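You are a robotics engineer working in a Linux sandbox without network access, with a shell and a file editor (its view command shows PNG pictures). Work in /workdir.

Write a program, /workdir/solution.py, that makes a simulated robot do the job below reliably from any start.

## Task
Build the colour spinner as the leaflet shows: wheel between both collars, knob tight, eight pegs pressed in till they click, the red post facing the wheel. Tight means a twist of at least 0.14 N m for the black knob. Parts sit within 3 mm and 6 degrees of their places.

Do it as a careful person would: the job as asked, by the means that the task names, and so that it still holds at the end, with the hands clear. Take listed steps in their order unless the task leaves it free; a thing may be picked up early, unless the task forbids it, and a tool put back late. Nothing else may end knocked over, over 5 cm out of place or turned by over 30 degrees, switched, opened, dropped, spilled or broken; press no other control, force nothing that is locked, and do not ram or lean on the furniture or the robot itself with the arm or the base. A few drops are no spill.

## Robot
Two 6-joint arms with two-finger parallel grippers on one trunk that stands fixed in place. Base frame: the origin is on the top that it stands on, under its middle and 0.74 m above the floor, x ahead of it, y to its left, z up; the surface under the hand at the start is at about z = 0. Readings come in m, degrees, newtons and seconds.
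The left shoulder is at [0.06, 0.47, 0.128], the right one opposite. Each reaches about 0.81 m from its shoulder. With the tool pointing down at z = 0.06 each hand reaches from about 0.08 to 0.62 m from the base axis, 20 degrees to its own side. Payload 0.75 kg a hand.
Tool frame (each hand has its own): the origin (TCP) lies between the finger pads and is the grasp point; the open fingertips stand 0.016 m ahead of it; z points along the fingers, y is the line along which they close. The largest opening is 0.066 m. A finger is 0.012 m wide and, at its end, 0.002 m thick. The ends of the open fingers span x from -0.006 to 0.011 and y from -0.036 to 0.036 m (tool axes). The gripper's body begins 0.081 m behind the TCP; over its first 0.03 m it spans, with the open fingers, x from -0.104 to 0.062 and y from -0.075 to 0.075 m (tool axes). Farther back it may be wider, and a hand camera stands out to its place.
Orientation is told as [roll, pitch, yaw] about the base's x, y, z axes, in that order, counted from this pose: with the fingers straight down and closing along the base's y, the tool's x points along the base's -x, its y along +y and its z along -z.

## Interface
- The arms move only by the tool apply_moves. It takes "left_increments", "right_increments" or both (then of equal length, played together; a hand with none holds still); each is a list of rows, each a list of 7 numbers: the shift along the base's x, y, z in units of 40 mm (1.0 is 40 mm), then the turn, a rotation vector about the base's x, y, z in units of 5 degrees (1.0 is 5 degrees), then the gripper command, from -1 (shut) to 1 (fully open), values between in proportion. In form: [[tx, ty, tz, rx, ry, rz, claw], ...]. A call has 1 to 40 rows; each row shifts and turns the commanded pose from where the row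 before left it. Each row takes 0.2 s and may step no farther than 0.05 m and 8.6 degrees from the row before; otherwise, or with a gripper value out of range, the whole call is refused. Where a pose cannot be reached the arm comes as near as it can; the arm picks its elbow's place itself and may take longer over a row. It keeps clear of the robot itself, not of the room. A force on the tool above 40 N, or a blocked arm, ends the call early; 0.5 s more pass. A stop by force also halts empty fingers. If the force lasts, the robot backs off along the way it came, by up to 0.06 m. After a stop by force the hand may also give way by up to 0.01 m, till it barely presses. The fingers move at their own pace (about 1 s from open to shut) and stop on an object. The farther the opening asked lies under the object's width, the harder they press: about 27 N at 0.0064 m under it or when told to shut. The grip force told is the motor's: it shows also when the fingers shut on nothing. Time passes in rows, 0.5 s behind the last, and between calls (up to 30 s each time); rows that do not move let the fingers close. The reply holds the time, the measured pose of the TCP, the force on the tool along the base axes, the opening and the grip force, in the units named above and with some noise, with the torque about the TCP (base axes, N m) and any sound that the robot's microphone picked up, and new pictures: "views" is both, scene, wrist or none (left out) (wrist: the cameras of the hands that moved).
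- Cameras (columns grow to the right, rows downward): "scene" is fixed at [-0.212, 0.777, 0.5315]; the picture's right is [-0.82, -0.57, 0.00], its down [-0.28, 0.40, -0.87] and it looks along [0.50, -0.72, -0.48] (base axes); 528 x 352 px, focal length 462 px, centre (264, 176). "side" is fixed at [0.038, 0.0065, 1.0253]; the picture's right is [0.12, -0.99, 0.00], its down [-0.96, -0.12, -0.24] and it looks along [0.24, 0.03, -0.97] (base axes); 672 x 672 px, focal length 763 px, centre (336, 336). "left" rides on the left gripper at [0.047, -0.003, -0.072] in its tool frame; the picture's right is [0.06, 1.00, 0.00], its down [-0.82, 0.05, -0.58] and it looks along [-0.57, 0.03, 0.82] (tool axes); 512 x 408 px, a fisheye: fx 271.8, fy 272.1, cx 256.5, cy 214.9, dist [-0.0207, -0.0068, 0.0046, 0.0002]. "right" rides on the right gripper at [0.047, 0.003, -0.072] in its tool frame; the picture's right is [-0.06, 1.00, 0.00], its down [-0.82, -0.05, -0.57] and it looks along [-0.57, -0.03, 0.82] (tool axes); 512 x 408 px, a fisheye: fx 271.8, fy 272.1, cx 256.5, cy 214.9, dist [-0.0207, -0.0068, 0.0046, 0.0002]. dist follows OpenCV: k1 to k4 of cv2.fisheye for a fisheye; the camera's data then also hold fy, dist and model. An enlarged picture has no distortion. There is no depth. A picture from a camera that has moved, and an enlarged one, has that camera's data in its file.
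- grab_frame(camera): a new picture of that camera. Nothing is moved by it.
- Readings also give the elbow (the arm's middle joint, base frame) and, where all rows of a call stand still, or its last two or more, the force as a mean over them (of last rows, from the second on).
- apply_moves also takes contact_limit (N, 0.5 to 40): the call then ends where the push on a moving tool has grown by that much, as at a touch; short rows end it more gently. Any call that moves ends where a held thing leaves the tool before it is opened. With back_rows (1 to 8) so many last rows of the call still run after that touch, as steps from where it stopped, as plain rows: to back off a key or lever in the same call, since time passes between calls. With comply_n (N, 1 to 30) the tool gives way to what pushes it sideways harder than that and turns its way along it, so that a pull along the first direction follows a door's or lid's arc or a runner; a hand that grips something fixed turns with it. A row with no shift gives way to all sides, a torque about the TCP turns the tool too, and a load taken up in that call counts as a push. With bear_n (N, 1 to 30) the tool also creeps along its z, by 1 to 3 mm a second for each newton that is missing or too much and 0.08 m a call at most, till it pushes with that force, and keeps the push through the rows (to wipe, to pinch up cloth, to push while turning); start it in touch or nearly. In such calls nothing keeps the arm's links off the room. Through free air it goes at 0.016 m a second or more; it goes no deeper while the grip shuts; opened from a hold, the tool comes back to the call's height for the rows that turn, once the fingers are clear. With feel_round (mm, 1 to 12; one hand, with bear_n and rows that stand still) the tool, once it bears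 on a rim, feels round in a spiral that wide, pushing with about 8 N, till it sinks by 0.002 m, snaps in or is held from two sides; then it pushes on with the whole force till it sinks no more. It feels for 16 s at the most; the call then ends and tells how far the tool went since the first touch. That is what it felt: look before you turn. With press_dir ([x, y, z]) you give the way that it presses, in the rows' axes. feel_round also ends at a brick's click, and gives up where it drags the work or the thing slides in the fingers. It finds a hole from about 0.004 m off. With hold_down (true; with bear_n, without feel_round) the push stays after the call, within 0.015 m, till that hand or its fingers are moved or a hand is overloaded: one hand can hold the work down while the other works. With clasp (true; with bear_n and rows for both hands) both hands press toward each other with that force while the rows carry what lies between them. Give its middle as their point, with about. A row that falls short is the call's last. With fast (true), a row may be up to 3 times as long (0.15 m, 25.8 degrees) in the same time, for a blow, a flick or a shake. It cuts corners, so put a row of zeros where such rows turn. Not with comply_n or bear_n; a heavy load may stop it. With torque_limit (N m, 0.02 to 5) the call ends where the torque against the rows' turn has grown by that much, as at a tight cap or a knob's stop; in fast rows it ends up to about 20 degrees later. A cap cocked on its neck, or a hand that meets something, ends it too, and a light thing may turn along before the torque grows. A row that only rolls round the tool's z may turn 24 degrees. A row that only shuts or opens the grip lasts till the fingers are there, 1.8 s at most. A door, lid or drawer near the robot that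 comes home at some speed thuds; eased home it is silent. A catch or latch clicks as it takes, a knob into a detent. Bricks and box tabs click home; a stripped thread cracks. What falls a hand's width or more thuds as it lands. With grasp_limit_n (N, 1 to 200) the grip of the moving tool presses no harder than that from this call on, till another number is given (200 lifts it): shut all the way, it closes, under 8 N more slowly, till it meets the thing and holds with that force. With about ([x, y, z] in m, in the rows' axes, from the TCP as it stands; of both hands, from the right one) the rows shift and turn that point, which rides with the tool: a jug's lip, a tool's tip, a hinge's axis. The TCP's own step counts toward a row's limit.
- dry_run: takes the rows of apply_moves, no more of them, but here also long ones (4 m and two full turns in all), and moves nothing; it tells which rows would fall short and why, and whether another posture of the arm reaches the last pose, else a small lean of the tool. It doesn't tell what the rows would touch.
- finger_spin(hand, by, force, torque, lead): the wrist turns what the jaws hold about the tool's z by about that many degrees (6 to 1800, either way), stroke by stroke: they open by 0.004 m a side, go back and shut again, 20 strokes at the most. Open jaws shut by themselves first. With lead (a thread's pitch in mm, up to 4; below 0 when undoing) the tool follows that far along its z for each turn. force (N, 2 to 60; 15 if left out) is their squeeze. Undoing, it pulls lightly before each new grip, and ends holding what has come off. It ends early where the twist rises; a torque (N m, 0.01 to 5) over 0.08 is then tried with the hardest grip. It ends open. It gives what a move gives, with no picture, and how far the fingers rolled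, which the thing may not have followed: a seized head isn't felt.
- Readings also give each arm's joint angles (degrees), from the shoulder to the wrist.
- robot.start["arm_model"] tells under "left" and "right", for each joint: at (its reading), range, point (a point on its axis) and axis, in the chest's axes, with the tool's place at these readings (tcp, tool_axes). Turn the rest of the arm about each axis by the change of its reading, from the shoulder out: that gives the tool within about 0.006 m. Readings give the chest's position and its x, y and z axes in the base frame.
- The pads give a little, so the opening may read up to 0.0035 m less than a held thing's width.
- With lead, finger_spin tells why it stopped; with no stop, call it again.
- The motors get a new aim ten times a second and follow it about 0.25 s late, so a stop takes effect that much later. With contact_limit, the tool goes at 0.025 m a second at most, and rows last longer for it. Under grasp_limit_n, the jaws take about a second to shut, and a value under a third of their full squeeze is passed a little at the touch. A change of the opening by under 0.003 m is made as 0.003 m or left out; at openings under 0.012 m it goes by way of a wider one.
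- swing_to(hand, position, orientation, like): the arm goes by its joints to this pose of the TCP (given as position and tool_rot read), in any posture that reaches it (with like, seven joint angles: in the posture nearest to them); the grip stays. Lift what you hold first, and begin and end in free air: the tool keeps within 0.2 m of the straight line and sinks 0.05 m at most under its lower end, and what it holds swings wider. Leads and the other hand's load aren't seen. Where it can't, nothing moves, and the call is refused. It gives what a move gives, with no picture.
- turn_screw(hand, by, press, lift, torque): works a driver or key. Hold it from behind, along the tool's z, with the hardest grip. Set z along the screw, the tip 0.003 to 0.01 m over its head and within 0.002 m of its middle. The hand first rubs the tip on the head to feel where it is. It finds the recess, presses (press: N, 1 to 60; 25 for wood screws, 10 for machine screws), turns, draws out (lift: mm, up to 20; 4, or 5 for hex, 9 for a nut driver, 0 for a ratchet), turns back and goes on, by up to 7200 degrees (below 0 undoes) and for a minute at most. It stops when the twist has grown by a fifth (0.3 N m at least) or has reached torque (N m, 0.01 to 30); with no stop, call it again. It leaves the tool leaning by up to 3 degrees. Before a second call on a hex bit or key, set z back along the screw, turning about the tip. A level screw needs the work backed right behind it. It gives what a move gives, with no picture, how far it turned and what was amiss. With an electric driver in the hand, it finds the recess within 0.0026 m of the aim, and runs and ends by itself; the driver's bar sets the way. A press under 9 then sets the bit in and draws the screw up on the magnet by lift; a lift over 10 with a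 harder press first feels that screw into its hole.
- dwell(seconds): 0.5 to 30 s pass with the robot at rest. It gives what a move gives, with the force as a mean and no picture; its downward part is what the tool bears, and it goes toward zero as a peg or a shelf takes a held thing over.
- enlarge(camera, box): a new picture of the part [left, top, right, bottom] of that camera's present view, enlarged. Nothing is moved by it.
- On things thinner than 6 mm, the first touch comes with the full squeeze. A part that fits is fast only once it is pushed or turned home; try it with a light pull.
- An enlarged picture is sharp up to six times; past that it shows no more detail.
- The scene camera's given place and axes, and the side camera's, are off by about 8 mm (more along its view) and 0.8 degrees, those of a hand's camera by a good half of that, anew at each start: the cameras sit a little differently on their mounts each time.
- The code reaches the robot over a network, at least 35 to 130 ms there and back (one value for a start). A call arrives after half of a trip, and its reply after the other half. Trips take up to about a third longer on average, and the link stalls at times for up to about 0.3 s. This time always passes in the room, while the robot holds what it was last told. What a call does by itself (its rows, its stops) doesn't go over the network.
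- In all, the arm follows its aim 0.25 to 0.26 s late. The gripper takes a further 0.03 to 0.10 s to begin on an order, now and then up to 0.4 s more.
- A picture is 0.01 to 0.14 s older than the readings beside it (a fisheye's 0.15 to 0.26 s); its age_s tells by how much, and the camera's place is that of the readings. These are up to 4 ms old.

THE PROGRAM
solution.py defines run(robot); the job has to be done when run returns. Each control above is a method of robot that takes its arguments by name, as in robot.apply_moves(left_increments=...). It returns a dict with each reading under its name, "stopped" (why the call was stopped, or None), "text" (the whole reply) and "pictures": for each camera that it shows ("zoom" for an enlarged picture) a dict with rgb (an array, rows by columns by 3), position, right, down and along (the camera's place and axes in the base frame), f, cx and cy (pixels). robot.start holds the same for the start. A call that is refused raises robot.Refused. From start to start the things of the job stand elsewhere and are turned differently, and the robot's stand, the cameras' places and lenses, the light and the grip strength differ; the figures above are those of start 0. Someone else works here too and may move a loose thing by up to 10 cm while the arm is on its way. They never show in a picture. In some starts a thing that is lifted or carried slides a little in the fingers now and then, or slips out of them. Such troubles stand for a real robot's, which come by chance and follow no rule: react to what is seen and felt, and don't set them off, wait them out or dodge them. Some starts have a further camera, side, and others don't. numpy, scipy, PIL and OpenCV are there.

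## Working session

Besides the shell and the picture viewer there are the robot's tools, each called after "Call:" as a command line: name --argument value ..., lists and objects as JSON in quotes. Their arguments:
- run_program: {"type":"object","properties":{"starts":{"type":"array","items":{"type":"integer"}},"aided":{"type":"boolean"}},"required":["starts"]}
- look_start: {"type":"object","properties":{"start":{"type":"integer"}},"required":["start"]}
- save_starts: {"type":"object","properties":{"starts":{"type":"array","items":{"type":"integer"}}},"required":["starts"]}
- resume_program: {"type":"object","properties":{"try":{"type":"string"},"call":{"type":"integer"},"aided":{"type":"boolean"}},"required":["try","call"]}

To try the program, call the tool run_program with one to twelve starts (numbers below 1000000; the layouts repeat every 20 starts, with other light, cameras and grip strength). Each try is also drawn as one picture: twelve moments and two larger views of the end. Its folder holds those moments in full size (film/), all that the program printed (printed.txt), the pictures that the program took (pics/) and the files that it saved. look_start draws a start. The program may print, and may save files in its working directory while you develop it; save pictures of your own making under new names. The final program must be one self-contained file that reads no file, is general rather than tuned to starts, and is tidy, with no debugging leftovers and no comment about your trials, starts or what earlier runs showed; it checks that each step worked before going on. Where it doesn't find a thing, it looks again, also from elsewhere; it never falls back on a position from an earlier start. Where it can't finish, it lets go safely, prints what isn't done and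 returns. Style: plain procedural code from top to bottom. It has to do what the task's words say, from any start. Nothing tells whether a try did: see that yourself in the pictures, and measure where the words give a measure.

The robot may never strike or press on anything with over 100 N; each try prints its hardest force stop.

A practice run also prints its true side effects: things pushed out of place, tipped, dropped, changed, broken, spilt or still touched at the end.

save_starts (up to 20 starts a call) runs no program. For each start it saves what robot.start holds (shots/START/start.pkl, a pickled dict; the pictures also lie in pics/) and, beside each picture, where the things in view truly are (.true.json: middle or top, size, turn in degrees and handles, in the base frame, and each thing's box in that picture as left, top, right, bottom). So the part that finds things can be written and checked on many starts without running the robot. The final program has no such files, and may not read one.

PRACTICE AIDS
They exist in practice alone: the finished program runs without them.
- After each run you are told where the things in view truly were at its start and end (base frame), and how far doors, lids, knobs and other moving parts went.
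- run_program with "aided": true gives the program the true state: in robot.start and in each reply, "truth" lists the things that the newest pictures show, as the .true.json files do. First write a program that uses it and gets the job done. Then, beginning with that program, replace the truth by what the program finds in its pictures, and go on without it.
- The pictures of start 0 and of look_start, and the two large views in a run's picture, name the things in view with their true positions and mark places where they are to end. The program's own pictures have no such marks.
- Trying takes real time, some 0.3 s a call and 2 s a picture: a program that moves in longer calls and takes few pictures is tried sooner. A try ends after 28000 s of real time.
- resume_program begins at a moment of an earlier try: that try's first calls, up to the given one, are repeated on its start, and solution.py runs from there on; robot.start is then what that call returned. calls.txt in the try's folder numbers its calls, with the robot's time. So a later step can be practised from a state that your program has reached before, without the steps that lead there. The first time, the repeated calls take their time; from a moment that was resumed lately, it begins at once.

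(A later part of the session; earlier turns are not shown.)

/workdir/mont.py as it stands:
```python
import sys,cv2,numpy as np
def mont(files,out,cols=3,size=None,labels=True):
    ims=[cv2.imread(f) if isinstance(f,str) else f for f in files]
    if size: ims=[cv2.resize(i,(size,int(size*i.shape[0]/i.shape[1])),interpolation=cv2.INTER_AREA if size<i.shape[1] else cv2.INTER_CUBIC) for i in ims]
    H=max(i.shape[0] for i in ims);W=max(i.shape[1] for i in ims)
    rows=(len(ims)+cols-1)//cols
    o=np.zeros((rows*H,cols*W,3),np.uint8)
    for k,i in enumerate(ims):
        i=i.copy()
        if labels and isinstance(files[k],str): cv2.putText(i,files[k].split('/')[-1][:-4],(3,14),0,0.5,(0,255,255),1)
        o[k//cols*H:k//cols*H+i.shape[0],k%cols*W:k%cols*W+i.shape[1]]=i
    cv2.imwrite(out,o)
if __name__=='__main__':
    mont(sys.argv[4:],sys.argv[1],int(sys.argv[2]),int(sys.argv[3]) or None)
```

```bash
cd /workdir; cat src/h_steps.py; cat dev.py; cat show.py
```

```text
# ---------------------------------------------------------------- the steps

COLLAR_SEAT, WHEEL_SEAT = flat(*SPINDLE[:2], BASE_TOP), flat(*SPINDLE[:2], BASE_TOP + 0.012)
TOP_COLLAR_SEAT, KNOB_SEAT = flat(0, 0, HUB_TOP), flat(0, 0, HUB_TOP + 0.012)
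POST_SEAT = flat(*SOCKET - 0.006 * UP, np.pi)
STACK = lathe((DISC, HUB_RADIUS), (0.071, HUB_RADIUS))
SPINDLE_SHOULDER = 0.080
STROKE = 140  # degrees to either side


def survey():
    """Finds the board, the wheel and the base, and sees each from three sides to calibrate the arms."""
    for side, name, floor, centre in (('right', 'board', 0, (0.31, -0.17)), ('left', 'wheel', TRAY_FLOOR, (0.33, 0.36)),
                                      ('left', 'base', 0, (0.31, 0.12))):
        for aside in ((0, 0), (0, -0.09), (0, 0.07), (0.06, 0)):
            point = np.add(centre, aside)
            shot = look(side, (grasp_pose((*point, 0.27), 0, -6 * DEG), FAST), opening=FULL_OPENING)
            if shot and discover(shot, name, floor, point, 0.2):
                break
        require(name in things, f'the {name} is not to be found')
        point = things[name][:3, 3]
        for turn, lean, height in ((-35, 10, 0.16), (45, 15, 0.14)):
            yaw = turn * DEG + 0.5 * azimuth(side, point)
            tool = grasp_pose(carry(flat(*point, yaw), (0.01, 0, height)), yaw, lean * DEG * (name != 'base'))
            loosen(name, 0.0003, 0.1 * DEG)
            track(look(side, (tool, FAST)), name)


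def relays(kind):
    """Places where a part can be set down to be taken anew, each with the thing that it is on."""
    if kind == 'post':
        return [('board', flat(*POST_PLACE, k * 90 * DEG)) for k in range(4)]
    if job['mounted']:
        return [('wheel', flat(0, 0, DISC, (k + 0.5) * 45 * DEG) @ flat(0.054, 0)) for k in (1, 2, 3, 6, 7)]
    return [('base', flat(*SPINDLE[:2], BASE_TOP, k * 60 * DEG) @ flat(0.06, 0)) for k in range(1, 6)]


def put_down(side, anchor, place):
    """Stands the held part on a place from where it can be taken again."""
    kind = arms[side]['held']['kind']
    if kind == 'post':
        lower(side, hover(side, anchor, place, 0.017, 0.0007), [0.004, 0])
    else:
        move(side, (hover(side, anchor, place, 0.012, 0.003), SLOW), push=0)
    let_go(side)
    job['left on'][kind] = anchor


def fetch(kind, putting):
    """Gets a part into a hand that can take one of these grasps at its place. Returns that hand."""
    for side, arm in arms.items():
        if arm['held']:
            way = arm['held']['way']
            if putting.get(way['key'], (-1,))[0] > -0.1:
                way['end'] = putting[way['key']][1]
                return side
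            set_aside(side)
    for _ in range(2):
        part = things['wheel'] if kind == 'wheel' else min(find(kind), key=lambda frame: norm(frame[:3, 3] - SHOULDER['right']))
        taking = grasps(kind, part)
        way, detours = best_way(kind, taking, putting), []
        if way['merit'] < 0.4 and kind != 'wheel':
            for relay in relays(kind):
                between = grasps(kind, things[relay[0]] @ relay[1])
                first, second = best_way(kind, taking, between), best_way(kind, between, putting)
                detours.append((min(first['merit'], second['merit']), first, relay))
        best = max(detours, key=lambda detour: detour[0], default=(-np.inf,))
        if best[0] < way['merit'] + 0.1:
            require(way['merit'] > -0.1, f'the {kind} is out of reach')
            pick(kind, part, way)
            return way['side']
        require(best[0] > -0.1, f'the {kind} is out of reach')
        pick(kind, part, best[1])
        put_down(best[1]['side'], *best[2])
    raise Trouble(f'the {kind} is still out of reach')


def set_aside(side):
    """Stands the held part on the place that this hand reaches best."""
    kind, way = arms[side]['held']['kind'], arms[side]['held']['way']
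    (_, way['end']), relay = max(((grasps(kind, things[anchor] @ place)[way['key']], (anchor, place))
                                  for anchor, place in relays(kind)), key=lambda option: option[0])
    put_down(side, *relay)


def thread_on(side, anchor, place, watcher=None):
    """Slides the held collar or wheel down the spindle to its place."""
    to_shoulder = things['base'][2, 3] + SPINDLE_SHOULDER - (things[anchor] @ place)[2, 3]
    goal = hover(side, anchor, place, to_shoulder + 0.018, 0.0008, watcher)
    left = lower(side, goal, [to_shoulder - 0.006, 0.001])
    require(left < to_shoulder - 0.003, 'the part does not go over the spindle')


def stands_at(kind, anchor, place, side=None):
    """Looks whether a part of this kind stands at a place on the anchor."""
    shot = locate(anchor, side)
    target = things[anchor] @ place
    found, share = fit_standing(shot, kind, target, 0.001, 0.002)
    LOG('   seated', kind, (found - target)[:3, 3] * 1000, '%.2f' % share, '%.2f' % coloured(shot, kind, found))  #DEV
    return share > 0.45 and coloured(shot, kind, found) > 0.4 and norm((found - target)[:3, 3]) < 0.003


def add_collar(anchor, place):
    if not stands_at('collar', anchor, place, 'right'):
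        side = fetch('collar', grasps('collar', things[anchor] @ place))
        thread_on(side, anchor, place)
        let_go(side)
        require(stands_at('collar', anchor, place, side), 'the collar is not seated')


def wheel_is_on():
    locate('base', 'left')
    if not arms['left']['held']:
        locate('wheel', 'left')
    return norm(things['wheel'][:3, 3] - (things['base'] @ WHEEL_SEAT)[:3, 3]) < 0.003


def add_wheel():
    if not wheel_is_on():
        side = fetch('wheel', grasps('wheel', things['base'] @ WHEEL_SEAT, [0]))
        watcher = other(side)
        move(watcher, *route(watcher, viewpoint(watcher, carry(things['base'], SPINDLE), 0.15)[1]), opening=FULL_OPENING)
        thread_on(side, 'base', WHEEL_SEAT, watcher)
        things['wheel'] = flat(*(things['base'] @ WHEEL_SEAT)[:3, 3], heading(held_pose(side)[:, 0]))
        forget('wheel')
        let_go(side, 0.09)
        require(wheel_is_on(), 'the wheel is not seated')
    job['mounted'] = True


def screw_down(side):
    """Turns the held knob, stroke by stroke, to its stop. It is pressed so that the base stays put."""
    arm, centre = arms[side], (things['wheel'] @ raised(KNOB_SEAT, 0.005))[:3, 3]
    ahead = azimuth(side, centre)

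    def at(turn):
        return grasp('knob', flat(*centre), ahead + turn * DEG, 0), FAST

    def present():
        return wrap(heading(true_pose(side)[:, 1]) - 90 * DEG - ahead) / DEG

    for stroke in range(16):
        push = 12 if stroke else 4
        move(side, at(present()), push=push, rest=2)
        reply = move(side, *map(at, np.linspace(present(), -STROKE, 9)[1:]), push=push, torque_limit=0.3)
        if reply['stopped']:
            move(side, (at(present() - 12)[0], SLOW), push=16)
        twisting = np.mean([move(side, push=push, rest=1)[side + '_moment'][2] for _ in range(1 + 2 * bool(reply['stopped']))])
        LOG('  STROKE', stroke, '%.2f' % twisting, held_pose(side)[:3, 3] * 1000); TRUTH(side, ('knob', 'base')) if reply['stopped'] or stroke == 0 else 0  #DEV
        move(side, at(present()), push=0, rest=1)
        if reply['stopped'] and twisting > 0.3:
            return True
        move(side, opening=0.044, rest=3)
        move(side, *map(at, np.linspace(present(), STROKE, 9)[1:]), push=0)
        move(side, opening=0, rest=4)
        if not holding(side):
            break
    return False


def add_knob():
    locate('wheel', 'left')
    side = fetch('knob', grasps('knob', things['wheel'] @ KNOB_SEAT, [0]))
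    goal = hover(side, 'wheel', KNOB_SEAT, 0.018, 0.0006)
    move(side, (raised(goal, 0.005), SLOW), push=0)
    tight = screw_down(side)
    let_go(side)
    require(tight and stands_at('knob', 'wheel', KNOB_SEAT, side), 'the knob is not tight')


def near_holes(wheel):
    """The free holes that face the right arm when the wheel is at this pose, best first."""
    facing = heading(SHOULDER['right'] - wheel[:3, 3]) + 10 * DEG
    angles = {k: abs(wrap(heading(wheel[:, 0]) + k * 45 * DEG - facing)) for k in range(8) if k not in job['pegs']}
    return sorted((k for k in angles if angles[k] < 70 * DEG), key=angles.get)


def turn_wheel():
    """Turns the wheel by a fitted peg, between open fingers, so that free holes come within reach."""
    wheel, width = things['wheel'], PARTS['peg']['width'] + 0.007
    hand, plans = hand_points(width), []
    for turn in np.array([45, -45, 90, -90, 125, -125]) * DEG:
        gain = len(near_holes(wheel @ flat(0, 0, 0, turn))) - abs(turn) / 10
        for k in job['pegs']:
            pegs = [wheel @ flat(0, 0, 0, k * 45 * DEG + share * turn) @ flat(*hole(0) + 0.003 * UP) for share in np.linspace(0, 1, 9)]
            for side, lean, way in ((side, lean, way) for side in arms for lean in (0, 20 * DEG) for way in (0, np.pi)):
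                path = [grasp('peg', peg, heading(peg[:, 0]) + way, lean) for peg in pegs]
                if arms[side]['held'] is None and np.ptp([wanted_joints(side, tool)[5] for tool in path]) < np.pi:
                    worst = min(merit(side, tool, hand, obstacles(pegs[0][:3, 3])[:2]) for tool in path[::4])
                    plans.append((min(worst, 0.3) * 10 + gain + worst / 10, side, path, turn))
    _, side, path, turn = max(plans, key=lambda plan: plan[0])
    LOG('TURN', side, turn / DEG, _)  #DEV
    park(other(side))
    before = things['wheel']
    require(follow(look(side, *route(side, raised(path[0], 0.03)), opening=width), 'wheel'), 'the wheel is not where it was')
    path = [things['wheel'] @ inv(before) @ tool for tool in path]
    move(side, *[(tool, SLOW) for tool in path], push=0, rest=3)
    move(side, (raised(path[-1], 0.04), 0.008), push=0)
    things['wheel'] = things['wheel'] @ flat(0, 0, 0, turn - np.sign(turn) * 3 * DEG)


def press_in(side, goal):
    """Presses the held peg down ever harder. Returns whether it snapped in."""
    job['snapped'] = False
    for push in (5, 9, 13, 17):
        move(side, (raised(goal, 0.004), SLOW), push=push, rest=2)
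        LOG('  PRESS', push, carry(flat(0, 0, 0, -arms[side]['held']['way']['end']), (true_pose(side) - goal)[:3, 3]) * 1000, arms[side]['force'], job['snapped'])  #DEV
        if job['snapped'] or (push > 5 and true_pose(side)[2, 3] - goal[2, 3] > 0.0055):
            break
    move(side, (raised(true_pose(side), 0.001), SLOW), push=0, rest=1)
    return job['snapped']


def add_peg():
    locate('wheel', 'right')
    if not near_holes(things['wheel']):
        turn_wheel()
        locate('wheel', 'right')
        require(near_holes(things['wheel']), 'the wheel did not turn')
    number = near_holes(things['wheel'])[0]
    place = flat(*hole(number))
    side = fetch('peg', grasps('peg', things['wheel'] @ place))
    for _ in range(5):
        if press_in(side, hover(side, 'wheel', place, 0.015, 0.0008)):
            job['pegs'].append(number)
            let_go(side)
            return
        move(side, (raised(true_pose(side), 0.015), SLOW), push=0)
        regain_aim(side)
    raise Trouble('the peg does not snap in')


def add_post():
    if not stands_at('post', 'base', POST_SEAT):
        side = fetch('post', {key: value for key, value in grasps('post', things['base'] @ POST_SEAT).items() if key[2] == 0})
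        goal = hover(side, 'base', POST_SEAT, 0.023, 0.0007)
        require(lower(side, goal, [0.008]) < 0.012, 'the post does not enter its socket')
        for push in (8, 14, 20, 26):
            move(side, (goal, SLOW), push=push, rest=2)
            LOG('  PRESS', push, (true_pose(side) - goal)[:3, 3] * 1000, arms[side]['force']); TRUTH(side, 'post')  #DEV
        move(side, (true_pose(side), SLOW), push=0, rest=1)
        let_go(side)
        require(stands_at('post', 'base', POST_SEAT, side), 'the post is not seated')


STEPS = [('finding the parts', survey),
         ('the lower collar', lambda: add_collar('base', COLLAR_SEAT)),
         ('the wheel', add_wheel),
         ('the upper collar', lambda: add_collar('wheel', TOP_COLLAR_SEAT)),
         ('the knob', add_knob),
         *[(f'peg {count}', add_peg) for count in range(1, 9)],
         ('the red post', add_post)]


def recover():
    """Brings both hands up into free air, open unless they hold a part."""
    for side, arm in arms.items():
        if not holding(side):
            arm['held'] = None
            move(side, opening=min(max(arm['opening'], 0.012) + SPREAD, FULL_OPENING), rest=3)
        rise = TRAVEL + 0.016 + (arm['held']['hang'] if arm['held'] else 0) - true_pose(side)[2, 3]
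        if rise > 0:
            move(side, (raised(true_pose(side), rise), 0.008), push=0)
        regain_aim(side)


def attempt(step):
    """Tries a step several times. Returns whether it got done."""
    for count in range(5):
        try:
            if count:
                recover()
            step()
            return True
        except (Trouble, job['robot'].Refused) as trouble:
            print(f'Trying again: {trouble}.')
            LOG('TROUBLE', trouble)  #DEV
    return False


def run(robot):
    begin(robot)
    job['robot'] = COUNTED(robot)  #DEV
    job.update({'done': 0, 'mounted': False, 'pegs': [], 'loose': {}, 'left on': {}})
    if STATE: RESTORE(robot)  #DEV
    for side in arms:
        regain_aim(side)
    CHECK(job['done'])  #DEV
    while job['done'] < len(STEPS) and attempt(STEPS[job['done']][1]):
        job['done'] += 1
        CHECK(job['done'])  #DEV
    FLUSH()  #DEV
    for side in arms:
        park(side)
    missing = [name for name, _ in STEPS[job['done']:]]
    print('Not done: ' + ', '.join(missing) + '.' if missing else 'The colour spinner is built.')
import sys,types,pickle,numpy as np,cv2,glob
from mont import mont
np.set_printoptions(precision=2,suppress=True,linewidth=220)
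def source(): return ''.join(open(f).read() for f in sorted(glob.glob('/workdir/src/*.py')))
S=types.ModuleType('S'); S.DEBUG=None
open('/tmp/S.py','w').write(source())
exec(compile(source(),'/tmp/S.py','exec'),S.__dict__)
globals().update({k:v for k,v in S.__dict__.items() if not k.startswith('__')})
def dbg(shot,frame,points,visible,hits): shot.setdefault('marks',[]).append((S.project(shot,S.carry(frame,points)),visible,hits))
S.DEBUG=dbg; S.LOG=print; S.KEEP=lambda *a:0
def drawn(shot,s=2,last=None,gamma=.7):
    im=cv2.resize(np.clip(255*(shot['plain'][:,:,::-1]/200.)**gamma,0,255).astype(np.uint8),None,fx=s,fy=s,interpolation=cv2.INTER_CUBIC)
    for uv,vis,hit in shot.get('marks',[])[-last if last else 0:]:
        for u,v,h in zip(uv,vis,hit): cv2.circle(im,tuple(int(c) for c in np.clip(((u+.5)*s-.5)*16,-1e5,1e5)),16,(0,255,0) if h else (0,0,255) if v else (255,128,0),-1,cv2.LINE_AA,4)
    return im
def dataset(st,run='006'):
    out,pics,tr=pickle.load(open(f'/workdir/runs/{run}_start{st}/data.pkl','rb')); V=[]
    for h,d,png,r,cmd in pics:
        d=dict(d); d['rgb']=cv2.imdecode(png,1)[:,:,::-1].copy(); d['h']=h; d['r']=r; d['cmd']=cmd; V.append(S.prepared(d))
    return V,tr
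def rundir(run,st): return glob.glob(f'/workdir/runs/{int(run):03d}_start{st}')[0]
def getshot(run,st,n):
    d=pickle.load(open(f'{rundir(run,st)}/shot{n:03d}.pkl','rb')); d['rgb']=cv2.imdecode(d['png'],1)[:,:,::-1].copy(); return S.prepared(d)
def replay(run,st,n):
    sh=getshot(run,st,n); side,P,a,t=sh['state']; S.job['doubt']=P; S.arms.clear(); S.arms.update(a); S.things.clear(); S.things.update(t); sh['marks']=[]; S.job.update(sh.get('job',{}))
    arm=a[side]
    if arm['mount'] is None: S.calibrate_fingers(side,sh)
    sh.update(side=side,reading=arm['reading'])
    for patch in S.finger_patches(arm['opening']): S.cover(sh,S.carry(inv(arm['mount']),patch))
    return sh
STS=[0,1,2,3,5,6,9,10,13,16]
def replies(run,st):
    f=open(rundir(run,st)+'/replies.pkl','rb'); R=[]
    while True:
        try: R.append(pickle.load(f))
        except EOFError: return R
# show.py run start n1,n2,... [cols size last box]
from dev import *
run,st=sys.argv[1:3]; ns=[int(v) for v in sys.argv[3].split(',')]; a=sys.argv[4:]+['']*4
cols=int(a[0] or 3); size=int(a[1] or 660); last=int(a[2] or 1); box=[int(v) for v in a[3].split(',')] if a[3] else [0,0,512,408]
s=max(2,int(np.ceil(size/(box[2]-box[0])))); I=[]
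for n in ns:
    sh=getshot(run,st,n)
    if last<0: sh['marks']=[]
    im=drawn(sh,s,max(last,0))[box[1]*s:box[3]*s,box[0]*s:box[2]*s].copy(); cv2.putText(im,str(n),(5,30),0,1,(0,255,255),2); I.append(im)
mont(I,'v/a.png',cols,size)
```

Call:
run_program --starts '[0,9]' --aided true

```text
start 0: the program ran to its end; ended at 909 s after 380 calls; force stops 0; side effects: spin peg is still touched; picture: runs/020_start0/film.png
truly, at the start (base frame, m): spindle base middle [0.295, 0.139, 0.046], turned -93.0 degrees; brass collar middle [0.34, -0.103, 0.02], turned -90.0 degrees; colour wheel middle [0.321, 0.407, 0.022], turned -99.0 degrees; brass collar middle [0.34, -0.157, 0.02], turned -90.0 degrees; red marker post middle [0.358, -0.046, 0.045], turned -180.0 degrees; black knob middle [0.352, -0.219, 0.028], turned -45.0 degrees; white peg middle [0.28, -0.065, 0.02], turned -90.0 degrees; white peg middle [0.28, -0.11, 0.02], turned -90.0 degrees; white peg middle [0.28, -0.155, 0.02], turned -90.0 degrees; white peg middle [0.28, -0.2, 0.02], turned -90.0 degrees; white peg middle [0.232, -0.065, 0.02], turned -90.0 degrees; white peg middle [0.232, -0.11, 0.02], turned -90.0 degrees; white peg middle [0.232, -0.155, 0.02], turned -90.0 degrees; white peg middle [0.232, -0.2, 0.02], turned -90.0 degrees; peg board middle [0.29, -0.133, 0.007], turned -90.0 degrees; colour spinner leaflet middle [0.586, 0.203, 0.133], turned -84.0 degrees
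truly, at the end (base frame, m): spindle base middle [0.296, 0.142, 0.046], turned -93.0 degrees; brass collar middle [0.297, 0.157, 0.074], turned 130.0 degrees; colour wheel middle [0.297, 0.157, 0.052], turned 22.0 degrees; brass collar middle [0.297, 0.157, 0.03], turned 17.0 degrees; red marker post middle [0.358, -0.046, 0.045], turned -180.0 degrees; black knob middle [0.297, 0.157, 0.095], turned 66.0 degrees; white peg middle [0.28, -0.065, 0.02], turned -90.0 degrees; white peg middle [0.357, -0.323, 0.192], turned -150.0 degrees; white peg middle [0.361, 0.13, 0.053], turned 111.0 degrees; white peg middle [0.361, 0.183, 0.052], turned 100.0 degrees; white peg middle [0.232, -0.065, 0.02], turned -90.0 degrees; white peg middle [0.232, -0.11, 0.02], turned -90.0 degrees; white peg middle [0.232, -0.155, 0.02], turned -90.0 degrees; white peg middle [0.325, 0.221, 0.052], turned 161.0 degrees; wheel tray middle [0.321, 0.407, 0.007], turned -99.0 degrees; peg board middle [0.29, -0.133, 0.007], turned -90.0 degrees
Trying again: the peg does not snap in.
Trying again: the peg does not snap in.
Trying again: the wheel is not where it was.
Trying again: the wheel is not where it was.
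Trying again: the wheel is not where it was.
Trying again: the wheel is not where it was.
Not done: peg 4, peg 5, peg 6, peg 7, peg 8, the red post.

start 9: the program ran to its end; ended at 1245 s after 560 calls; force stops 0; side effects: spin peg is still touched; picture: runs/020_start9/film.png
truly, at the start (base frame, m): spindle base middle [0.312, 0.131, 0.046], turned 173.0 degrees; brass collar middle [0.34, -0.103, 0.02], turned -90.0 degrees; colour wheel middle [0.341, 0.408, 0.022], turned -96.0 degrees; brass collar middle [0.34, -0.157, 0.02], turned -90.0 degrees; red marker post middle [0.358, -0.046, 0.045], turned -180.0 degrees; black knob middle [0.321, -0.224, 0.028], turned -63.0 degrees; white peg middle [0.28, -0.065, 0.02], turned -90.0 degrees; white peg middle [0.28, -0.11, 0.02], turned -90.0 degrees; white peg middle [0.28, -0.155, 0.02], turned -90.0 degrees; white peg middle [0.28, -0.2, 0.02], turned -90.0 degrees; white peg middle [0.232, -0.065, 0.02], turned -90.0 degrees; white peg middle [0.232, -0.11, 0.02], turned -90.0 degrees; white peg middle [0.232, -0.155, 0.02], turned -90.0 degrees; white peg middle [0.232, -0.2, 0.02], turned -90.0 degrees; peg board middle [0.29, -0.133, 0.007], turned -90.0 degrees; colour spinner leaflet middle [0.574, 0.249, 0.133], turned -91.0 degrees
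truly, at the end (base frame, m): spindle base middle [0.31, 0.133, 0.046], turned 173.0 degrees; brass collar middle [0.326, 0.131, 0.074], turned 128.0 degrees; colour wheel middle [0.326, 0.131, 0.052], turned 131.0 degrees; brass collar middle [0.326, 0.131, 0.03], turned -42.0 degrees; red marker post middle [0.358, -0.047, 0.045], turned 180.0 degrees; black knob middle [0.325, 0.131, 0.095], turned 28.0 degrees; white peg middle [0.371, 0.079, 0.052], turned -54.0 degrees; white peg middle [0.32, 0.062, 0.052], turned -70.0 degrees; white peg middle [0.331, 0.2, 0.052], turned -136.0 degrees; white peg middle [0.257, 0.136, 0.052], turned -69.0 degrees; white peg middle [0.325, 0.356, 0.176], turned -22.0 degrees; white peg middle [0.233, -0.111, 0.02], turned -90.0 degrees; white peg middle [0.232, -0.156, 0.02], turned -90.0 degrees; white peg middle [0.28, 0.183, 0.052], turned -146.0 degrees; wheel tray middle [0.341, 0.408, 0.007], turned -96.0 degrees; peg board middle [0.29, -0.133, 0.007], turned -90.0 degrees
Trying again: the peg does not snap in.
Trying again: the peg does not snap in.
Trying again: the peg does not snap in.
Trying again: the peg does not snap in.
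Trying again: the peg does not snap in.
Trying again: the peg does not snap in.
Trying again: the left arm fell short.
Trying again: the left arm fell short.
Trying again: it found no way there; nothing moved.
Not done: peg 6, peg 7, peg 8, the red post.
```

```bash
cd /workdir; grep -E "CHECK|TROUBLE|STOP|STROKE|PRESS|TURN|sectors|seated|hover miss|PICK|TRUTH|lost|BEAR" runs/020_start0/log.txt | cut -c1-150
```

```text
CHECK 0 call 2
CHECK 1 call 11
   seated collar [-0.2 -0.2 -1.4] 0.33 0.00
PICK collar right lean 35 yaw -12 end 69 0.83
   hover miss [ 0.9 -1.3 -3.1]
   hover miss [-0.4 -1.1 -1.4]
   hover miss [-0.7  0.6 -0.9]
  BEAR 71.9 [296.5 146.7  89.7] part [299.  152.8  69.2] [ 0.1 -2.  -0.1] the right tool went since the first touch: [0.0, -0.0024, -0.0125] | stopped
  BEAR 80.6 [297.5 149.3  45.5] part [300.3 156.1  25.3] [-0.7 -1.4  0. ] the right tool went since the first touch: [0.0001, 0.0004, -0.024] | stoppe
   seated collar [ 0.4 -0.1  0.5] 0.75 0.42
CHECK 2 call 30
sectors [3.2 7.9 8.  8.  6.  7.9 8.  8. ]
PICK wheel left lean 0 yaw -14 end -53 0.99
   hover miss [-0.5 -0.3 -1.6]
sectors [2.2 6.  6.  6.  5.1 6.  6.  6. ]
CHECK 3 call 49
sectors [2.8 7.  7.  7.  4.9 7.  7.  7. ]
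   seated collar [ 0.3 -0.2 -0.3] 0.00 0.00
PICK collar right lean 35 yaw 7 end 69 0.83
   hover miss [-0.9  0.3 -0.3]
   hover miss [-0.4 -0.5 -1.9]
sectors [2.8 7.  7.  7.  4.9 7.  7.  7. ]
   seated collar [0.4 0.  0.9] 0.81 0.50
CHECK 4 call 64
sectors [2.8 7.  7.  7.  6.1 7.  7.  7. ]
PICK knob right lean 20 yaw 10 end 69 0.93
   hover miss [ 0.7 -0.2 -2.6]
sectors [3.3 7.  8.  8.  6.1 7.  8.  8. ]
PICK knob left lean 0 yaw -104 end -53 0.96
   hover miss [0.1 0.3 0.9]
  STROKE 0 0.05 [299.5 156.1  86.1]
   TRUTH spindle base [0.296, 0.142, 0.046] -93.0 0
   TRUTH black knob [0.297, 0.157, 0.1] -74.0 0
  STROKE 1 0.06 [298.  156.3  85.2]
  STROKE 2 0.11 [296.1 156.5  85.7]
  STROKE 3 0.09 [296.8 156.7  85.6]
  STROKE 4 0.08 [296.5 157.   86.3]
  STROKE 5 0.06 [297.  157.   85.6]
  STROKE 6 0.04 [295.8 157.2  85.3]
  STROKE 7 0.03 [295.5 157.3  86.4]
STOP stopped in row 12 (left hand): the torque grew by the amount asked; the commanded pose is now the measured one stopped in row 12 (left hand): the
  STROKE 8 0.43 [302.3 156.8  86.9]
   TRUTH spindle base [0.296, 0.142, 0.046] -93.0 0
   TRUTH black knob [0.297, 0.157, 0.095] 66.0 0
sectors [2.9 7.  7.  7.  6.  7.  7.  7. ]
   seated knob [-0.1  0.2  1.4] 0.90 0.92
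CHECK 5 call 170
sectors [2.9 7.  7.  7.  4.8 7.  7.  7. ]
PICK peg right lean 25 yaw 11 end 112 0.86
   hover miss [ 2.1 -1.5 -2.1]
   hover miss [ 0.7 -0.1 -2.8]
  PRESS 5 [-3.2 -2.8  6.3] [-0.4 -1.3 13.1] False
  PRESS 9 [-3.3 -3.8  6.2] [-0.8 -2.5 15.9] False
   hover miss [-2.9  0.2 -1.4]
   hover miss [1.7 0.7 1.5]
   hover miss [ 0.7  0.7 -1.3]
  PRESS 5 [-3.3 -3.   6.3] [ 1.4 -1.2 14. ] False
  PRESS 9 [-3.5 -3.6  6.1] [ 1.3  1.5 16.4] False
   hover miss [-2.3 -0.5 -0.8]
   hover miss [-1.1 -0.1 -0.3]
   hover miss [-0.9 -1.4 -0.2]
   hover miss [-0.1 -1.1 -0.3]
  PRESS 5 [-4.1 -3.   6.2] [ 0.6 -0.9 13.1] False
  PRESS 9 [-3.9 -4.2  6.5] [-1.7 -5.5 13. ] False
   hover miss [-3.1 -0.1 -0.1]
   hover miss [0.5 0.3 1.5]
  PRESS 5 [-4.4 -2.9  6.4] [ 0.  -1.9 11.7] False
  PRESS 9 [-4.1 -3.5  6.3] [-1.8 -6.3 13.4] False
   hover miss [-3.8  0.8  0.8]
   hover miss [-1.  -0.4  0.3]
   hover miss [-0.4 -0.9 -2.4]
  PRESS 5 [-1.  -0.5  5.2] [3.1 5.1 4.7] False
  PRESS 9 [-0.8 -0.8 -1.5] [0.  5.3 9.5] True
CHECK 6 call 213
sectors [3.  7.  7.  7.  4.8 7.  7.  7. ]
PICK peg right lean 20 yaw 20 end 71 0.92
   hover miss [-0.3 -1.1 -4.6]
   hover miss [ 2.7 -3.8 -5. ]
   hover miss [ 0.8 -0.  -1.4]
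  PRESS 5 [-0.4  0.6  3.1] [-0.5 -0.8  8.7] False
  PRESS 9 [-0.6  0.1  3.2] [1.5 5.5 4.8] False
  PRESS 13 [-0.9 -0.4  3.2] [-1.2  0.4  4.2] False
  PRESS 17 [-1.6 -1.9  3.2] [-0.4 -0.7  4.5] False
   hover miss [-2.4  1.8  1.8]
   hover miss [-0.5  0.1  1.2]
  PRESS 5 [-1.2 -0.3  3.8] [-1.9 -1.4  8.8] False
  PRESS 9 [-1.2 -0.2  3.1] [-1.8 -1.9 10.2] False
  PRESS 13 [-1.6 -1.1  3.1] [0.5 1.8 8.3] False
  PRESS 17 [-2.2 -2.4  2.9] [-0.5  0.7  8.1] False
   hover miss [-4.3  2.3  1.7]
   hover miss [0.2 0.1 1.1]
  PRESS 5 [-0.  -1.   7.5] [-2.1 -1.9 10.5] False
  PRESS 9 [ 0.4 -0.9  7.5] [-3.5 -6.6 10.9] False
   hover miss [-5.3  2.1  0.7]
   hover miss [ 0.8 -0.5  0.7]
  PRESS 5 [0.2 0.4 7.5] [-0.5 -0.3 13. ] False
  PRESS 9 [0.4 0.7 7.4] [-2.5 -6.8 12.7] False
   hover miss [-2.3  0.2 -0.4]
   hover miss [-2.5 -1.1 -1.1]
   hover miss [ 0.5 -0.4  0.2]
  PRESS 5 [-0.2 -1.1  7.6] [-1.4 -3.6 11.5] False
  PRESS 9 [-0.  -1.1  7.5] [-3.3 -7.  11.5] False
TROUBLE the peg does not snap in
sectors [3.  6.  6.  6.  4.8 6.  6.  6. ]
   hover miss [ 0.1  0.2 -3.6]
  PRESS 5 [-0.5 -0.1  5.9] [1.  2.5 5.4] False
  PRESS 9 [-0.6 -0.2  4.7] [-0.2  1.8  8.1] False
  PRESS 13 [-0.8 -0.7  4.3] [1.5 1.3 6.8] False
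  PRESS 17 [-0.4 -0.7 -0.8] [-2.2 -2.6 15.2] True
CHECK 7 call 268
sectors [3.  6.  6.  6.  4.7 6.  6.  6. ]
PICK peg right lean 25 yaw 9 end 74 0.88
   hover miss [-0.8  4.  -7. ]
   hover miss [-0.2 -0.2 -6.6]
  PRESS 5 [-0.2 -0.4  5. ] [0.6 3.6 4.8] False
  PRESS 9 [-1.3 -0.9  4.2] [-0.7  1.6  5.3] False
  PRESS 13 [ 0.2 -0.1  1.7] [-4.  -4.3 11.3] False
  PRESS 17 [-2.6 -1.8 -0.4] [-0.2  0.8  6.6] True
CHECK 8 call 284
sectors [3.6 7.  7.  7.  5.8 7.  7.  7. ]
TURN left 125.00000000000001 5.877379810967704
sectors [2.4 6.  6.  6.  4.2 6.  6.  6. ]
PICK peg right lean 20 yaw 58 end 66 0.98
   hover miss [-1.1 -1.6 -4.9]
   hover miss [ 1.4 -1.3 -1.5]
   hover miss [-1.1 -0.3 -2.8]
  PRESS 5 [ 0.4 -2.4  7.4] [-1.9 -1.4  8.7] False
  PRESS 9 [ 1.2 -3.4  7. ] [ 0.7 -1.3 14.5] False
   hover miss [ 0.  -1.2  0.5]
   hover miss [0.3 1.3 0.4]
   hover miss [ 0.2 -0.   0.2]
  PRESS 5 [-0.2 -1.2  4.7] [-0.6 -0.4  6.4] False
  PRESS 9 [-0.1 -1.1  2.8] [-0.9  0.7 10. ] False
  PRESS 13 [-0.1 -1.2  2.7] [0.1 3.6 6.6] False
  PRESS 17 [-0.3 -1.   2.6] [0.9 5.5 9.8] False
   hover miss [-1.9  0.9 -0.2]
   hover miss [ 0.8 -0.8 -0.6]
   hover miss [-1.  -1.5  1.2]
   hover miss [0.5 1.6 0. ]
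   hover miss [0.7 0.1 0.2]
  PRESS 5 [-0.2 -0.8  3.2] [ 0.8 -0.6  8. ] False
  PRESS 9 [-0.1 -0.6  3.1] [-2.1 -3.9  7. ] False
  PRESS 13 [-0.4  0.1  3. ] [1.8 3.3 8. ] False
  PRESS 17 [-0.3  0.3  2.3] [ 1.7  6.8 11.3] False
   hover miss [-0.2 -0.2 -0.8]
  PRESS 5 [ 0.6 -5.   6. ] [ 1.5 -0.2  9.8] False
  PRESS 9 [ 0.6 -5.2  6. ] [-0.3 -2.6 11.9] False
   hover miss [-5.1 -1.6  0.2]
   hover miss [-0.1 -0.5 -0.1]
  PRESS 5 [-0.9 -1.   4.4] [1.1 2.7 3.6] False
  PRESS 9 [-1.1 -0.8  3.8] [1.1 3.9 6.1] False
  PRESS 13 [-0.1 -1.2  1.6] [-2.8 -3.  10.9] False
  PRESS 17 [-0.8 -0.5  1.5] [2.1 6.1 9.7] False
TROUBLE the peg does not snap in
sectors [2.4 6.  6.  6.  4.2 6.  6.  6. ]
   hover miss [-0.7  0.8  0.2]
   hover miss [-2.2  1.1 -0.8]
   hover miss [ 0.1 -0.1  0.9]
  PRESS 5 [-0.6 -0.1  3.5] [-1.4  0.4  8.2] False
  PRESS 9 [-0.6 -0.1  2.2] [-1.9 -3.5  8.5] False
  PRESS 13 [-0.4 -0.5  1.1] [-2.6 -3.  10.7] False
  PRESS 17 [-0.4 -1.3  1.3] [-0.5  2.1  5. ] False
   hover miss [-2.1  1.9  0.2]
   hover miss [-0.1 -1.  -0.1]
   hover miss [-1.  -0.8 -0.6]
   hover miss [-0.1 -0.6 -0.2]
  PRESS 5 [-0.7 -0.6  3.3] [-1.1  0.8  7. ] False
  PRESS 9 [-0.5 -1.   2.8] [-2.  -4.5  7.8] False
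  PRESS 13 [-0.5 -2.   3. ] [0.3 0.8 4.8] False
  PRESS 17 [-0.6 -2.   2. ] [-0.1  1.7 11.8] False
lost wheel 0.5 24
TROUBLE the wheel is not where it was
sectors [2.2 5.  5.  4.9 4.1 5.  5.  5. ]
lost wheel 0.6585365853658537 27
TROUBLE the wheel is not where it was
sectors [2.3 5.  5.  4.9 4.1 5.  5.  5. ]
lost wheel 0.696969696969697 23
TROUBLE the wheel is not where it was
sectors [2.2 5.  5.  4.9 4.1 5.  5.  5. ]
lost wheel 0.6551724137931034 19
TROUBLE the wheel is not where it was
```

```bash
cd /workdir; awk '/CHECK 6/,/CHECK 7/' runs/020_start0/log.txt | cut -c1-330 | sed -n 1,75p
```

```text
CHECK 6 call 213
  move r 558.7 [246.7  70.2 182.6] miss [-1.1  1.1 -3.8] [ 0.1  0.7 -0.5 -0.   0.4  0.6] dq [ 12.7 -12.5   6.3 -24.1   2.3  69. ] F [2.6 5.1 1.5] M [-5.  6.  6.] lead [-0.3 -0.4 -0.6  0.1  0.2 -0.5] w 0.0655 0.0 
SHOT 72 right
see wheel 0.99 200 [ 1.4 -0.5  0. ] [ 0.  -0.2 -2.3] at [299.4 156.   36.1] -40.6 err [ 2.   0.1  0.2 -4.5 -3.2  2.7]
sectors [3.  7.  7.  7.  4.8 7.  7.  7. ]
  move r 561.8 [ 340.  -133.5  185.6] miss [ 1.   0.4 -0.1] [-0.4  0.4 -0.5  0.7  0.3  0.1] dq [-22.1 -16.1  22.7   4.4  12.3  36.9] F [3.1 3.  0.3] M [ 1. -1. -3.] lead [-0.4 -0.3 -0.3 -0.2  0.4 -0.2] w 0.0655 0.1 
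SHOT 73 right
see board 0.85 164 [ 0.3 -0.5 -0. ] [0.  0.  0.1] at [ 294.5 -134.1   -0.8] -89.2 err [ 2.   0.1  0.3 -4.5 -3.2  2.7]
   spot peg [ 284.9 -157.1   13.1] -0 1.00
   spot peg [ 284.2 -111.6   13.1] 0 1.00
   spot peg [ 285.5 -202.1   13.2] -0 0.98
   spot peg [283.7 -66.6  13.2] -0 0.94
   spot post [343.6 -46.3  13.1] 0 0.81
PICK peg right lean 20 yaw 20 end 71 0.92
  move r 566.0 [ 283.  -201.9   62. ] miss [-0.9  0.9  0.5] [ 0.1  0.  -0.2  0.4  0.3 -0.4] dq [  6.8 -17.3  51.3 -19.7 -48.9  -0.2] F [-1.9  1.   1.2] M [-4.  2.  3.] lead [-0.7  0.9 -0.3 -0.6 -0.1  0.2] w 0.0307 0.1 
SHOT 74 right
see board 0.79 131 [-0.5 -0.   0.1] [-0.  0.  0.] at [ 294.4 -133.7   -0.8] -89.2 err [ 2.   0.1  0.3 -4.5 -3.2  2.7]
   refit peg [ 285.6 -201.8   13.4] 0.94
  move r 568.8 [ 284.9 -201.6   35.2] miss [1.  0.8 0.4] [-0.1  0.1 -0.2  0.1  0.  -0.1] dq [-0.1  3.6  2.2 -3.1 -5.7  3.7] F [-1.1  0.1  0.9] M [-8.  6. -1.] lead [-0.5  0.9 -0.2 -0.5  0.   0.1] w 0.0307 0.1 
SHOT 75 right
see board 0.69 81 [ 0.1 -0.1  0.3] [0. 0. 0.] at [ 294.3 -133.9   -0.7] -89.2 err [ 2.   0.1  0.3 -4.5 -3.1  2.7]
   refit peg [ 285.6 -202.    13.6] 0.92
   pick miss [-1.1  0.6  0.2]
  move r 570.8 [ 285.5 -201.9   34. ] miss [ 0.6 -0.3 -1.2] [-0.   0.2 -0.  -0.3 -0.1  0.5] dq [0. 0. 0. 0. 0. 0.] F [-0.3 -0.5  3.4] M [-1.  3.  1.] lead [-0.5  0.6 -0.2 -0.2  0.1 -0.4] w 0.0115 26.9 
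  move r 573.6 [ 286.2 -200.7   65.2] miss [0.7 1.1 1.2] [ 0.2  0.2 -0.5 -0.2  0.5  0.1] dq [ 0.  -4.  -2.3  3.   5.9 -3.7] F [ 0.6  0.3 -1.5] M [ 1. -3.  0.] lead [-0.7 -0.2 -0.9  0.1 -0.1 -0.7] w 0.0115 27.5 
SHOT 76 right
   held peg 1.00 [ 0.5 -0.  -1. ] [ 0.1 -0.9 -0. ] in tool [ 6.7 -0.  20.3] world [ 286.9 -200.6   43.8] [-1.  -0.1]
  move r 577.8 [253.1 101.9 145.4] miss [-1.  -1.1  8.7] [ 0.2 -1.3  0.9 -0.4 -0.5  0.2] dq [ 14.6  42.  -79.7  18.9  33.2 -50.2] F [1.  0.1 0.2] M [-5.  2. -3.] lead [-0.3  0.9 -1.   0.4  0.3 -0.8] w 0.0115 26.9 
SHOT 77 right
   held peg 0.83 [-0.2 -0.1 -0. ] [ 0.   0.4 -0. ] in tool [ 6.9 -0.1 20.3] world [253.5 102.2 123.9] [-0.5 -0.5]
see wheel 0.95 134 [-0.2 -0.2  0.1] [ 0.  -0.1  0.1] at [299.1 155.9  36.2] -40.6 err [ 2.   0.1  0.3 -4.5 -3.1  2.7]
  move r 581.0 [254.2 103.   77.9] miss [ 0.3  0.  -5.2] [-0.1  0.4  0.2  0.1 -0.4 -0.3] dq [-0.2  1.8  8.5  0.4 -9.7 -0.2] F [ 0.  -0.1  1.8] M [-5.  0. -2.] lead [-0.7  1.2 -0.8  0.1  0.5 -0.4] w 0.0115 26.4 
SHOT 78 right
   held peg 0.97 [-0.4 -0.   0.6] [-0.   1.4 -0. ] in tool [ 7.1 -0.1 19.6] world [254.3 102.7  57. ] [0.5 1.6]
see wheel 0.85 53 [-0.   0.8 -0.1] [ 0.1  0.1 -0. ] at [299.6 156.4  36.1] -40.6 err [ 2.   0.1  0.3 -4.5 -3.1  2.7]
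   hover miss [-0.3 -1.1 -4.6]
  move r 583.4 [253.7 102.8  77.2] miss [-0.5 -0.7 -5.3] [ 0.1  0.3  0.3 -0.3 -0.2  0.4] dq [ 0.  -1.4  2.  -0.  -2.3  0.3] F [0.2 2.1 0.4] M [-6.  3. -2.] lead [-0.8  1.  -1.   0.5  0.5 -0.9] w 0.0115 26.9 
SHOT 79 right
   held peg 0.90 [-0.1  0.1  0.2] [ 0.1 -0.7  0. ] in tool [ 7.1 -0.  19.4] world [253.9 102.9  56.5] [-0.1 -0.2]
see wheel 0.79 50 [-0.  -0.2 -0.1] [ 0.   0.  -3.7] at [299.5 156.3  36.1] -44.3 err [ 2.   0.1  0.3 -4.5 -3.1  2.7]
   hover miss [ 2.7 -3.8 -5. ]
  move r 585.8 [251.9 106.6  80.7] miss [ 0.9 -0.1 -1.4] [-0.1  0.2 -0.2  0.1  0.1 -0.1] dq [ 0.4  0.7 -2.3  0.   1.8  0.1] F [0.7 0.9 0.7] M [-6.  0. -2.] lead [-0.7  1.  -0.6  0.2  0.3 -0.7] w 0.0115 26.7 
SHOT 80 right
   held peg 0.79 [-0.  -0.1  0. ] [-0.  -0.1 -0. ] in tool [ 7.1 -0.1 19.3] world [252.1 106.5  60.1] [0.1 0.1]
see wheel 0.77 55 [0.1 0.1 0. ] [0.1 0.  0.1] at [299.6 156.3  36.1] -44.2 err [ 2.   0.1  0.3 -4.5 -3.1  2.7]
   hover miss [ 0.8 -0.  -1.4]
  move r 587.5 [250.4 106.5  70.2] miss [-0.7 -0.2 -0.9] [ 0.2  0.2 -0.2 -0.3  0.3 -0.1] dq [ 0.1  0.3  1.4 -0.1 -1.8  0.1] F [-0.5 -0.8  8.7] M [-17.   7.  -3.] lead [-0.3  1.6 -0.2  0.   0.3 -0.7] w 0.0115 27.5 
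  PRESS 5 [-0.4  0.6  3.1] [-0.5 -0.8  8.7] False
  move r 588.6 [250.8 106.1  70.4] miss [-0.3 -0.6 -0.8] [ 0.1  0.   0.1 -0.3  0.1  0.2] dq [-0.2 -0.2  0.2  0.3 -0.3  0.1] F [1.5 5.5 4.8] M [0. 0. 6.] lead [-0.8  0.8 -0.3  0.1  0.7 -0.4] w 0.0115 26.4 
  PRESS 9 [-0.6  0.1  3.2] [1.5 5.5 4.8] False
  move r 589.8 [251.2 105.6  70.3] miss [ 0.1 -1.1 -0.9] [ 0.1  0.   0.1 -0.5  0.2  0.3] dq [-0.1 -0.  -0.1  0.3 -0.1 -0.2] F [-1.2  0.4  4.2] M [ 5.  2. -3.] lead [-0.8  1.3 -1.   0.1  0.8 -1. ] w 0.0115 27.2 
  PRESS 13 [-0.9 -0.4  3.2] [-1.2  0.4  4.2] False
  move r 591.0 [252.4 104.6  70.3] miss [ 1.2 -2.2 -0.9] [ 0.1  0.1 -0.1 -0.8  0.6  0.1] dq [-0.1 -0.  -0.1  0.5 -0.2 -0.3] F [-0.4 -0.7  4.5] M [ 7. -4.  0.] lead [-0.8  1.7 -0.6  0.2  0.6 -0.9] w 0.0115 26.5 
  PRESS 17 [-1.6 -1.9  3.2] [-0.4 -0.7  4.5] False
  move r 591.9 [252.8 104.5  73.1] miss [ 0.3 -0.   1.8] [-0.1  0.  -0.4  0.1  0.5 -0.1] dq [ 0.  -0.  -0.1  0.   0.2 -0. ] F [-0.7  1.2 -2.9] M [ 4. -3. -1.] lead [-0.7 -0.5 -1.3  0.2  0.2 -0.6] w 0.0115 27.1 
  move r 593.3 [252.9 104.2  89.2] miss [ 0.1 -0.3  1.2] [-0.  -0.1 -0.   0.1  0.1  0. ] dq [ 0.  -0.6 -1.9  0.   2.4 -0. ] F [ 0.6  1.  -1.8] M [ 2. -3.  0.] lead [-0.7 -0.3 -1.7  0.2  0.5 -0.7] w 0.0115 27.6 
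  move r 595.5 [250.5 106.6  83.8] miss [-0.6 -0.   1.7] [-0.  -0.3  0.2  0.2 -0.1 -0.1] dq [ 0.1  0.1  1.3  0.6 -2.1 -0.1] F [0.7 0.  0.9] M [-7.  2. -3.] lead [-0.7  1.4 -1.   0.   0.5 -0.6] w 0.0115 26.9 
SHOT 81 right
   held peg 0.83 [-0.1 -0.1  0.1] [-0.2 -0.  -0. ] in tool [ 7.2 -0.2 19.2] world [250.7 106.4  63.2] [-0.  -0.2]
see wheel 0.78 59 [-0.2 -0.2  0. ] [-0.   0.   2.3] at [299.3 156.3  36.1] -41.9 err [ 2.   0.1  0.3 -4.5 -3.1  2.7]
   hover miss [-2.4  1.8  1.8]
  move r 597.9 [252.7 104.9  83.2] miss [-0.2  0.1  1.2] [ 0.  -0.1  0.  -0.   0.   0.1] dq [-0.3  0.   0.3  0.1 -0.1 -0.3] F [0.4 0.9 1.6] M [-6.  0.  1.] lead [-0.7  1.4 -0.9  0.2  0.4 -0.7] w 0.0115 26.9 
SHOT 82 right
   held peg 0.90 [ 0.   0.1 -0. ] [-0.2  0.  -0. ] in tool [ 7.2 -0.1 19.3] world [252.8 104.7  62.7] [-0.2 -0. ]
see wheel 0.82 60 [ 0.2  0.2 -0.1] [-0.   0.  -0.1] at [299.5 156.3  36. ] -42.0 err [ 2.   0.1  0.3 -4.5 -3.1  2.7]
   hover miss [-0.5  0.1  1.2]
  move r 599.7 [253.2 103.6  70.8] miss [-0.2 -1.3 -0.2] [ 0.1  0.  -0.1 -0.3  0.5  0.1] dq [-0.1  0.6  1.2  0.2 -1.7 -0.2] F [-1.9 -1.4  8.8] M [-10.   3.  -3.] lead [-0.8  1.9 -0.5  0.2  0.2 -0.8] w 0.0115 27.4 
  PRESS 5 [-1.2 -0.3  3.8] [-1.9 -1.4  8.8] False
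  move r 600.9 [253.1 103.6  70.1] miss [-0.3 -1.3 -0.9] [ 0.1  0.1 -0.  -0.3  0.4 -0.1] dq [-0.1 -0.   0.1  0.3 -0.5 -0.1] F [-1.8 -1.9 10.2] M [-4. -2.  0.] lead [-0.8  2.4 -0.3 -0.   0.5 -0.6] w 0.0115 27.0 
  PRESS 9 [-1.2 -0.2  3.1] [-1.8 -1.9 10.2] False
  move r 602.0 [253.8 102.9  70.1] miss [ 0.4 -2.  -0.9] [ 0.1  0.   0.  -0.5  0.5  0. ] dq [-0.1 -0.1  0.   0.3 -0.4  0.1] F [0.5 1.8 8.3] M [ 9. -5.  4.] lead [-0.8  1.5 -0.1 -0.1  0.6 -0.1] w 0.0115 26.9 
  PRESS 13 [-1.6 -1.1  3.1] [0.5 1.8 8.3] False
  move r 603.2 [254.9 102.   69.9] miss [ 1.5 -3.  -1.2] [ 0.1 -0.1  0.3 -1.   0.3  0.1] dq [-0.1 -0.  -0.   0.5 -0.5 -0. ] F [-0.5  0.7  8.1] M [16. -9.  3.] lead [-0.8  2.1 -0.1  0.2  0.9 -0.2] w 0.0115 27.3 
  PRESS 17 [-2.2 -2.4  2.9] [-0.5  0.7  8.1] False
  move r 604.2 [255.8 101.4  70.7] miss [ 0.8 -0.6 -0.2] [-0.1  0.2 -0.3  0.1  0.4  0.2] dq [ 0.  -0.1 -0.1  0.   0.2 -0. ] F [ 0.8  0.6 -1.5] M [-3.  1.  1.] lead [-0.6 -0.4 -1.6  0.1  0.3 -0.3] w 0.0115 26.9 
```

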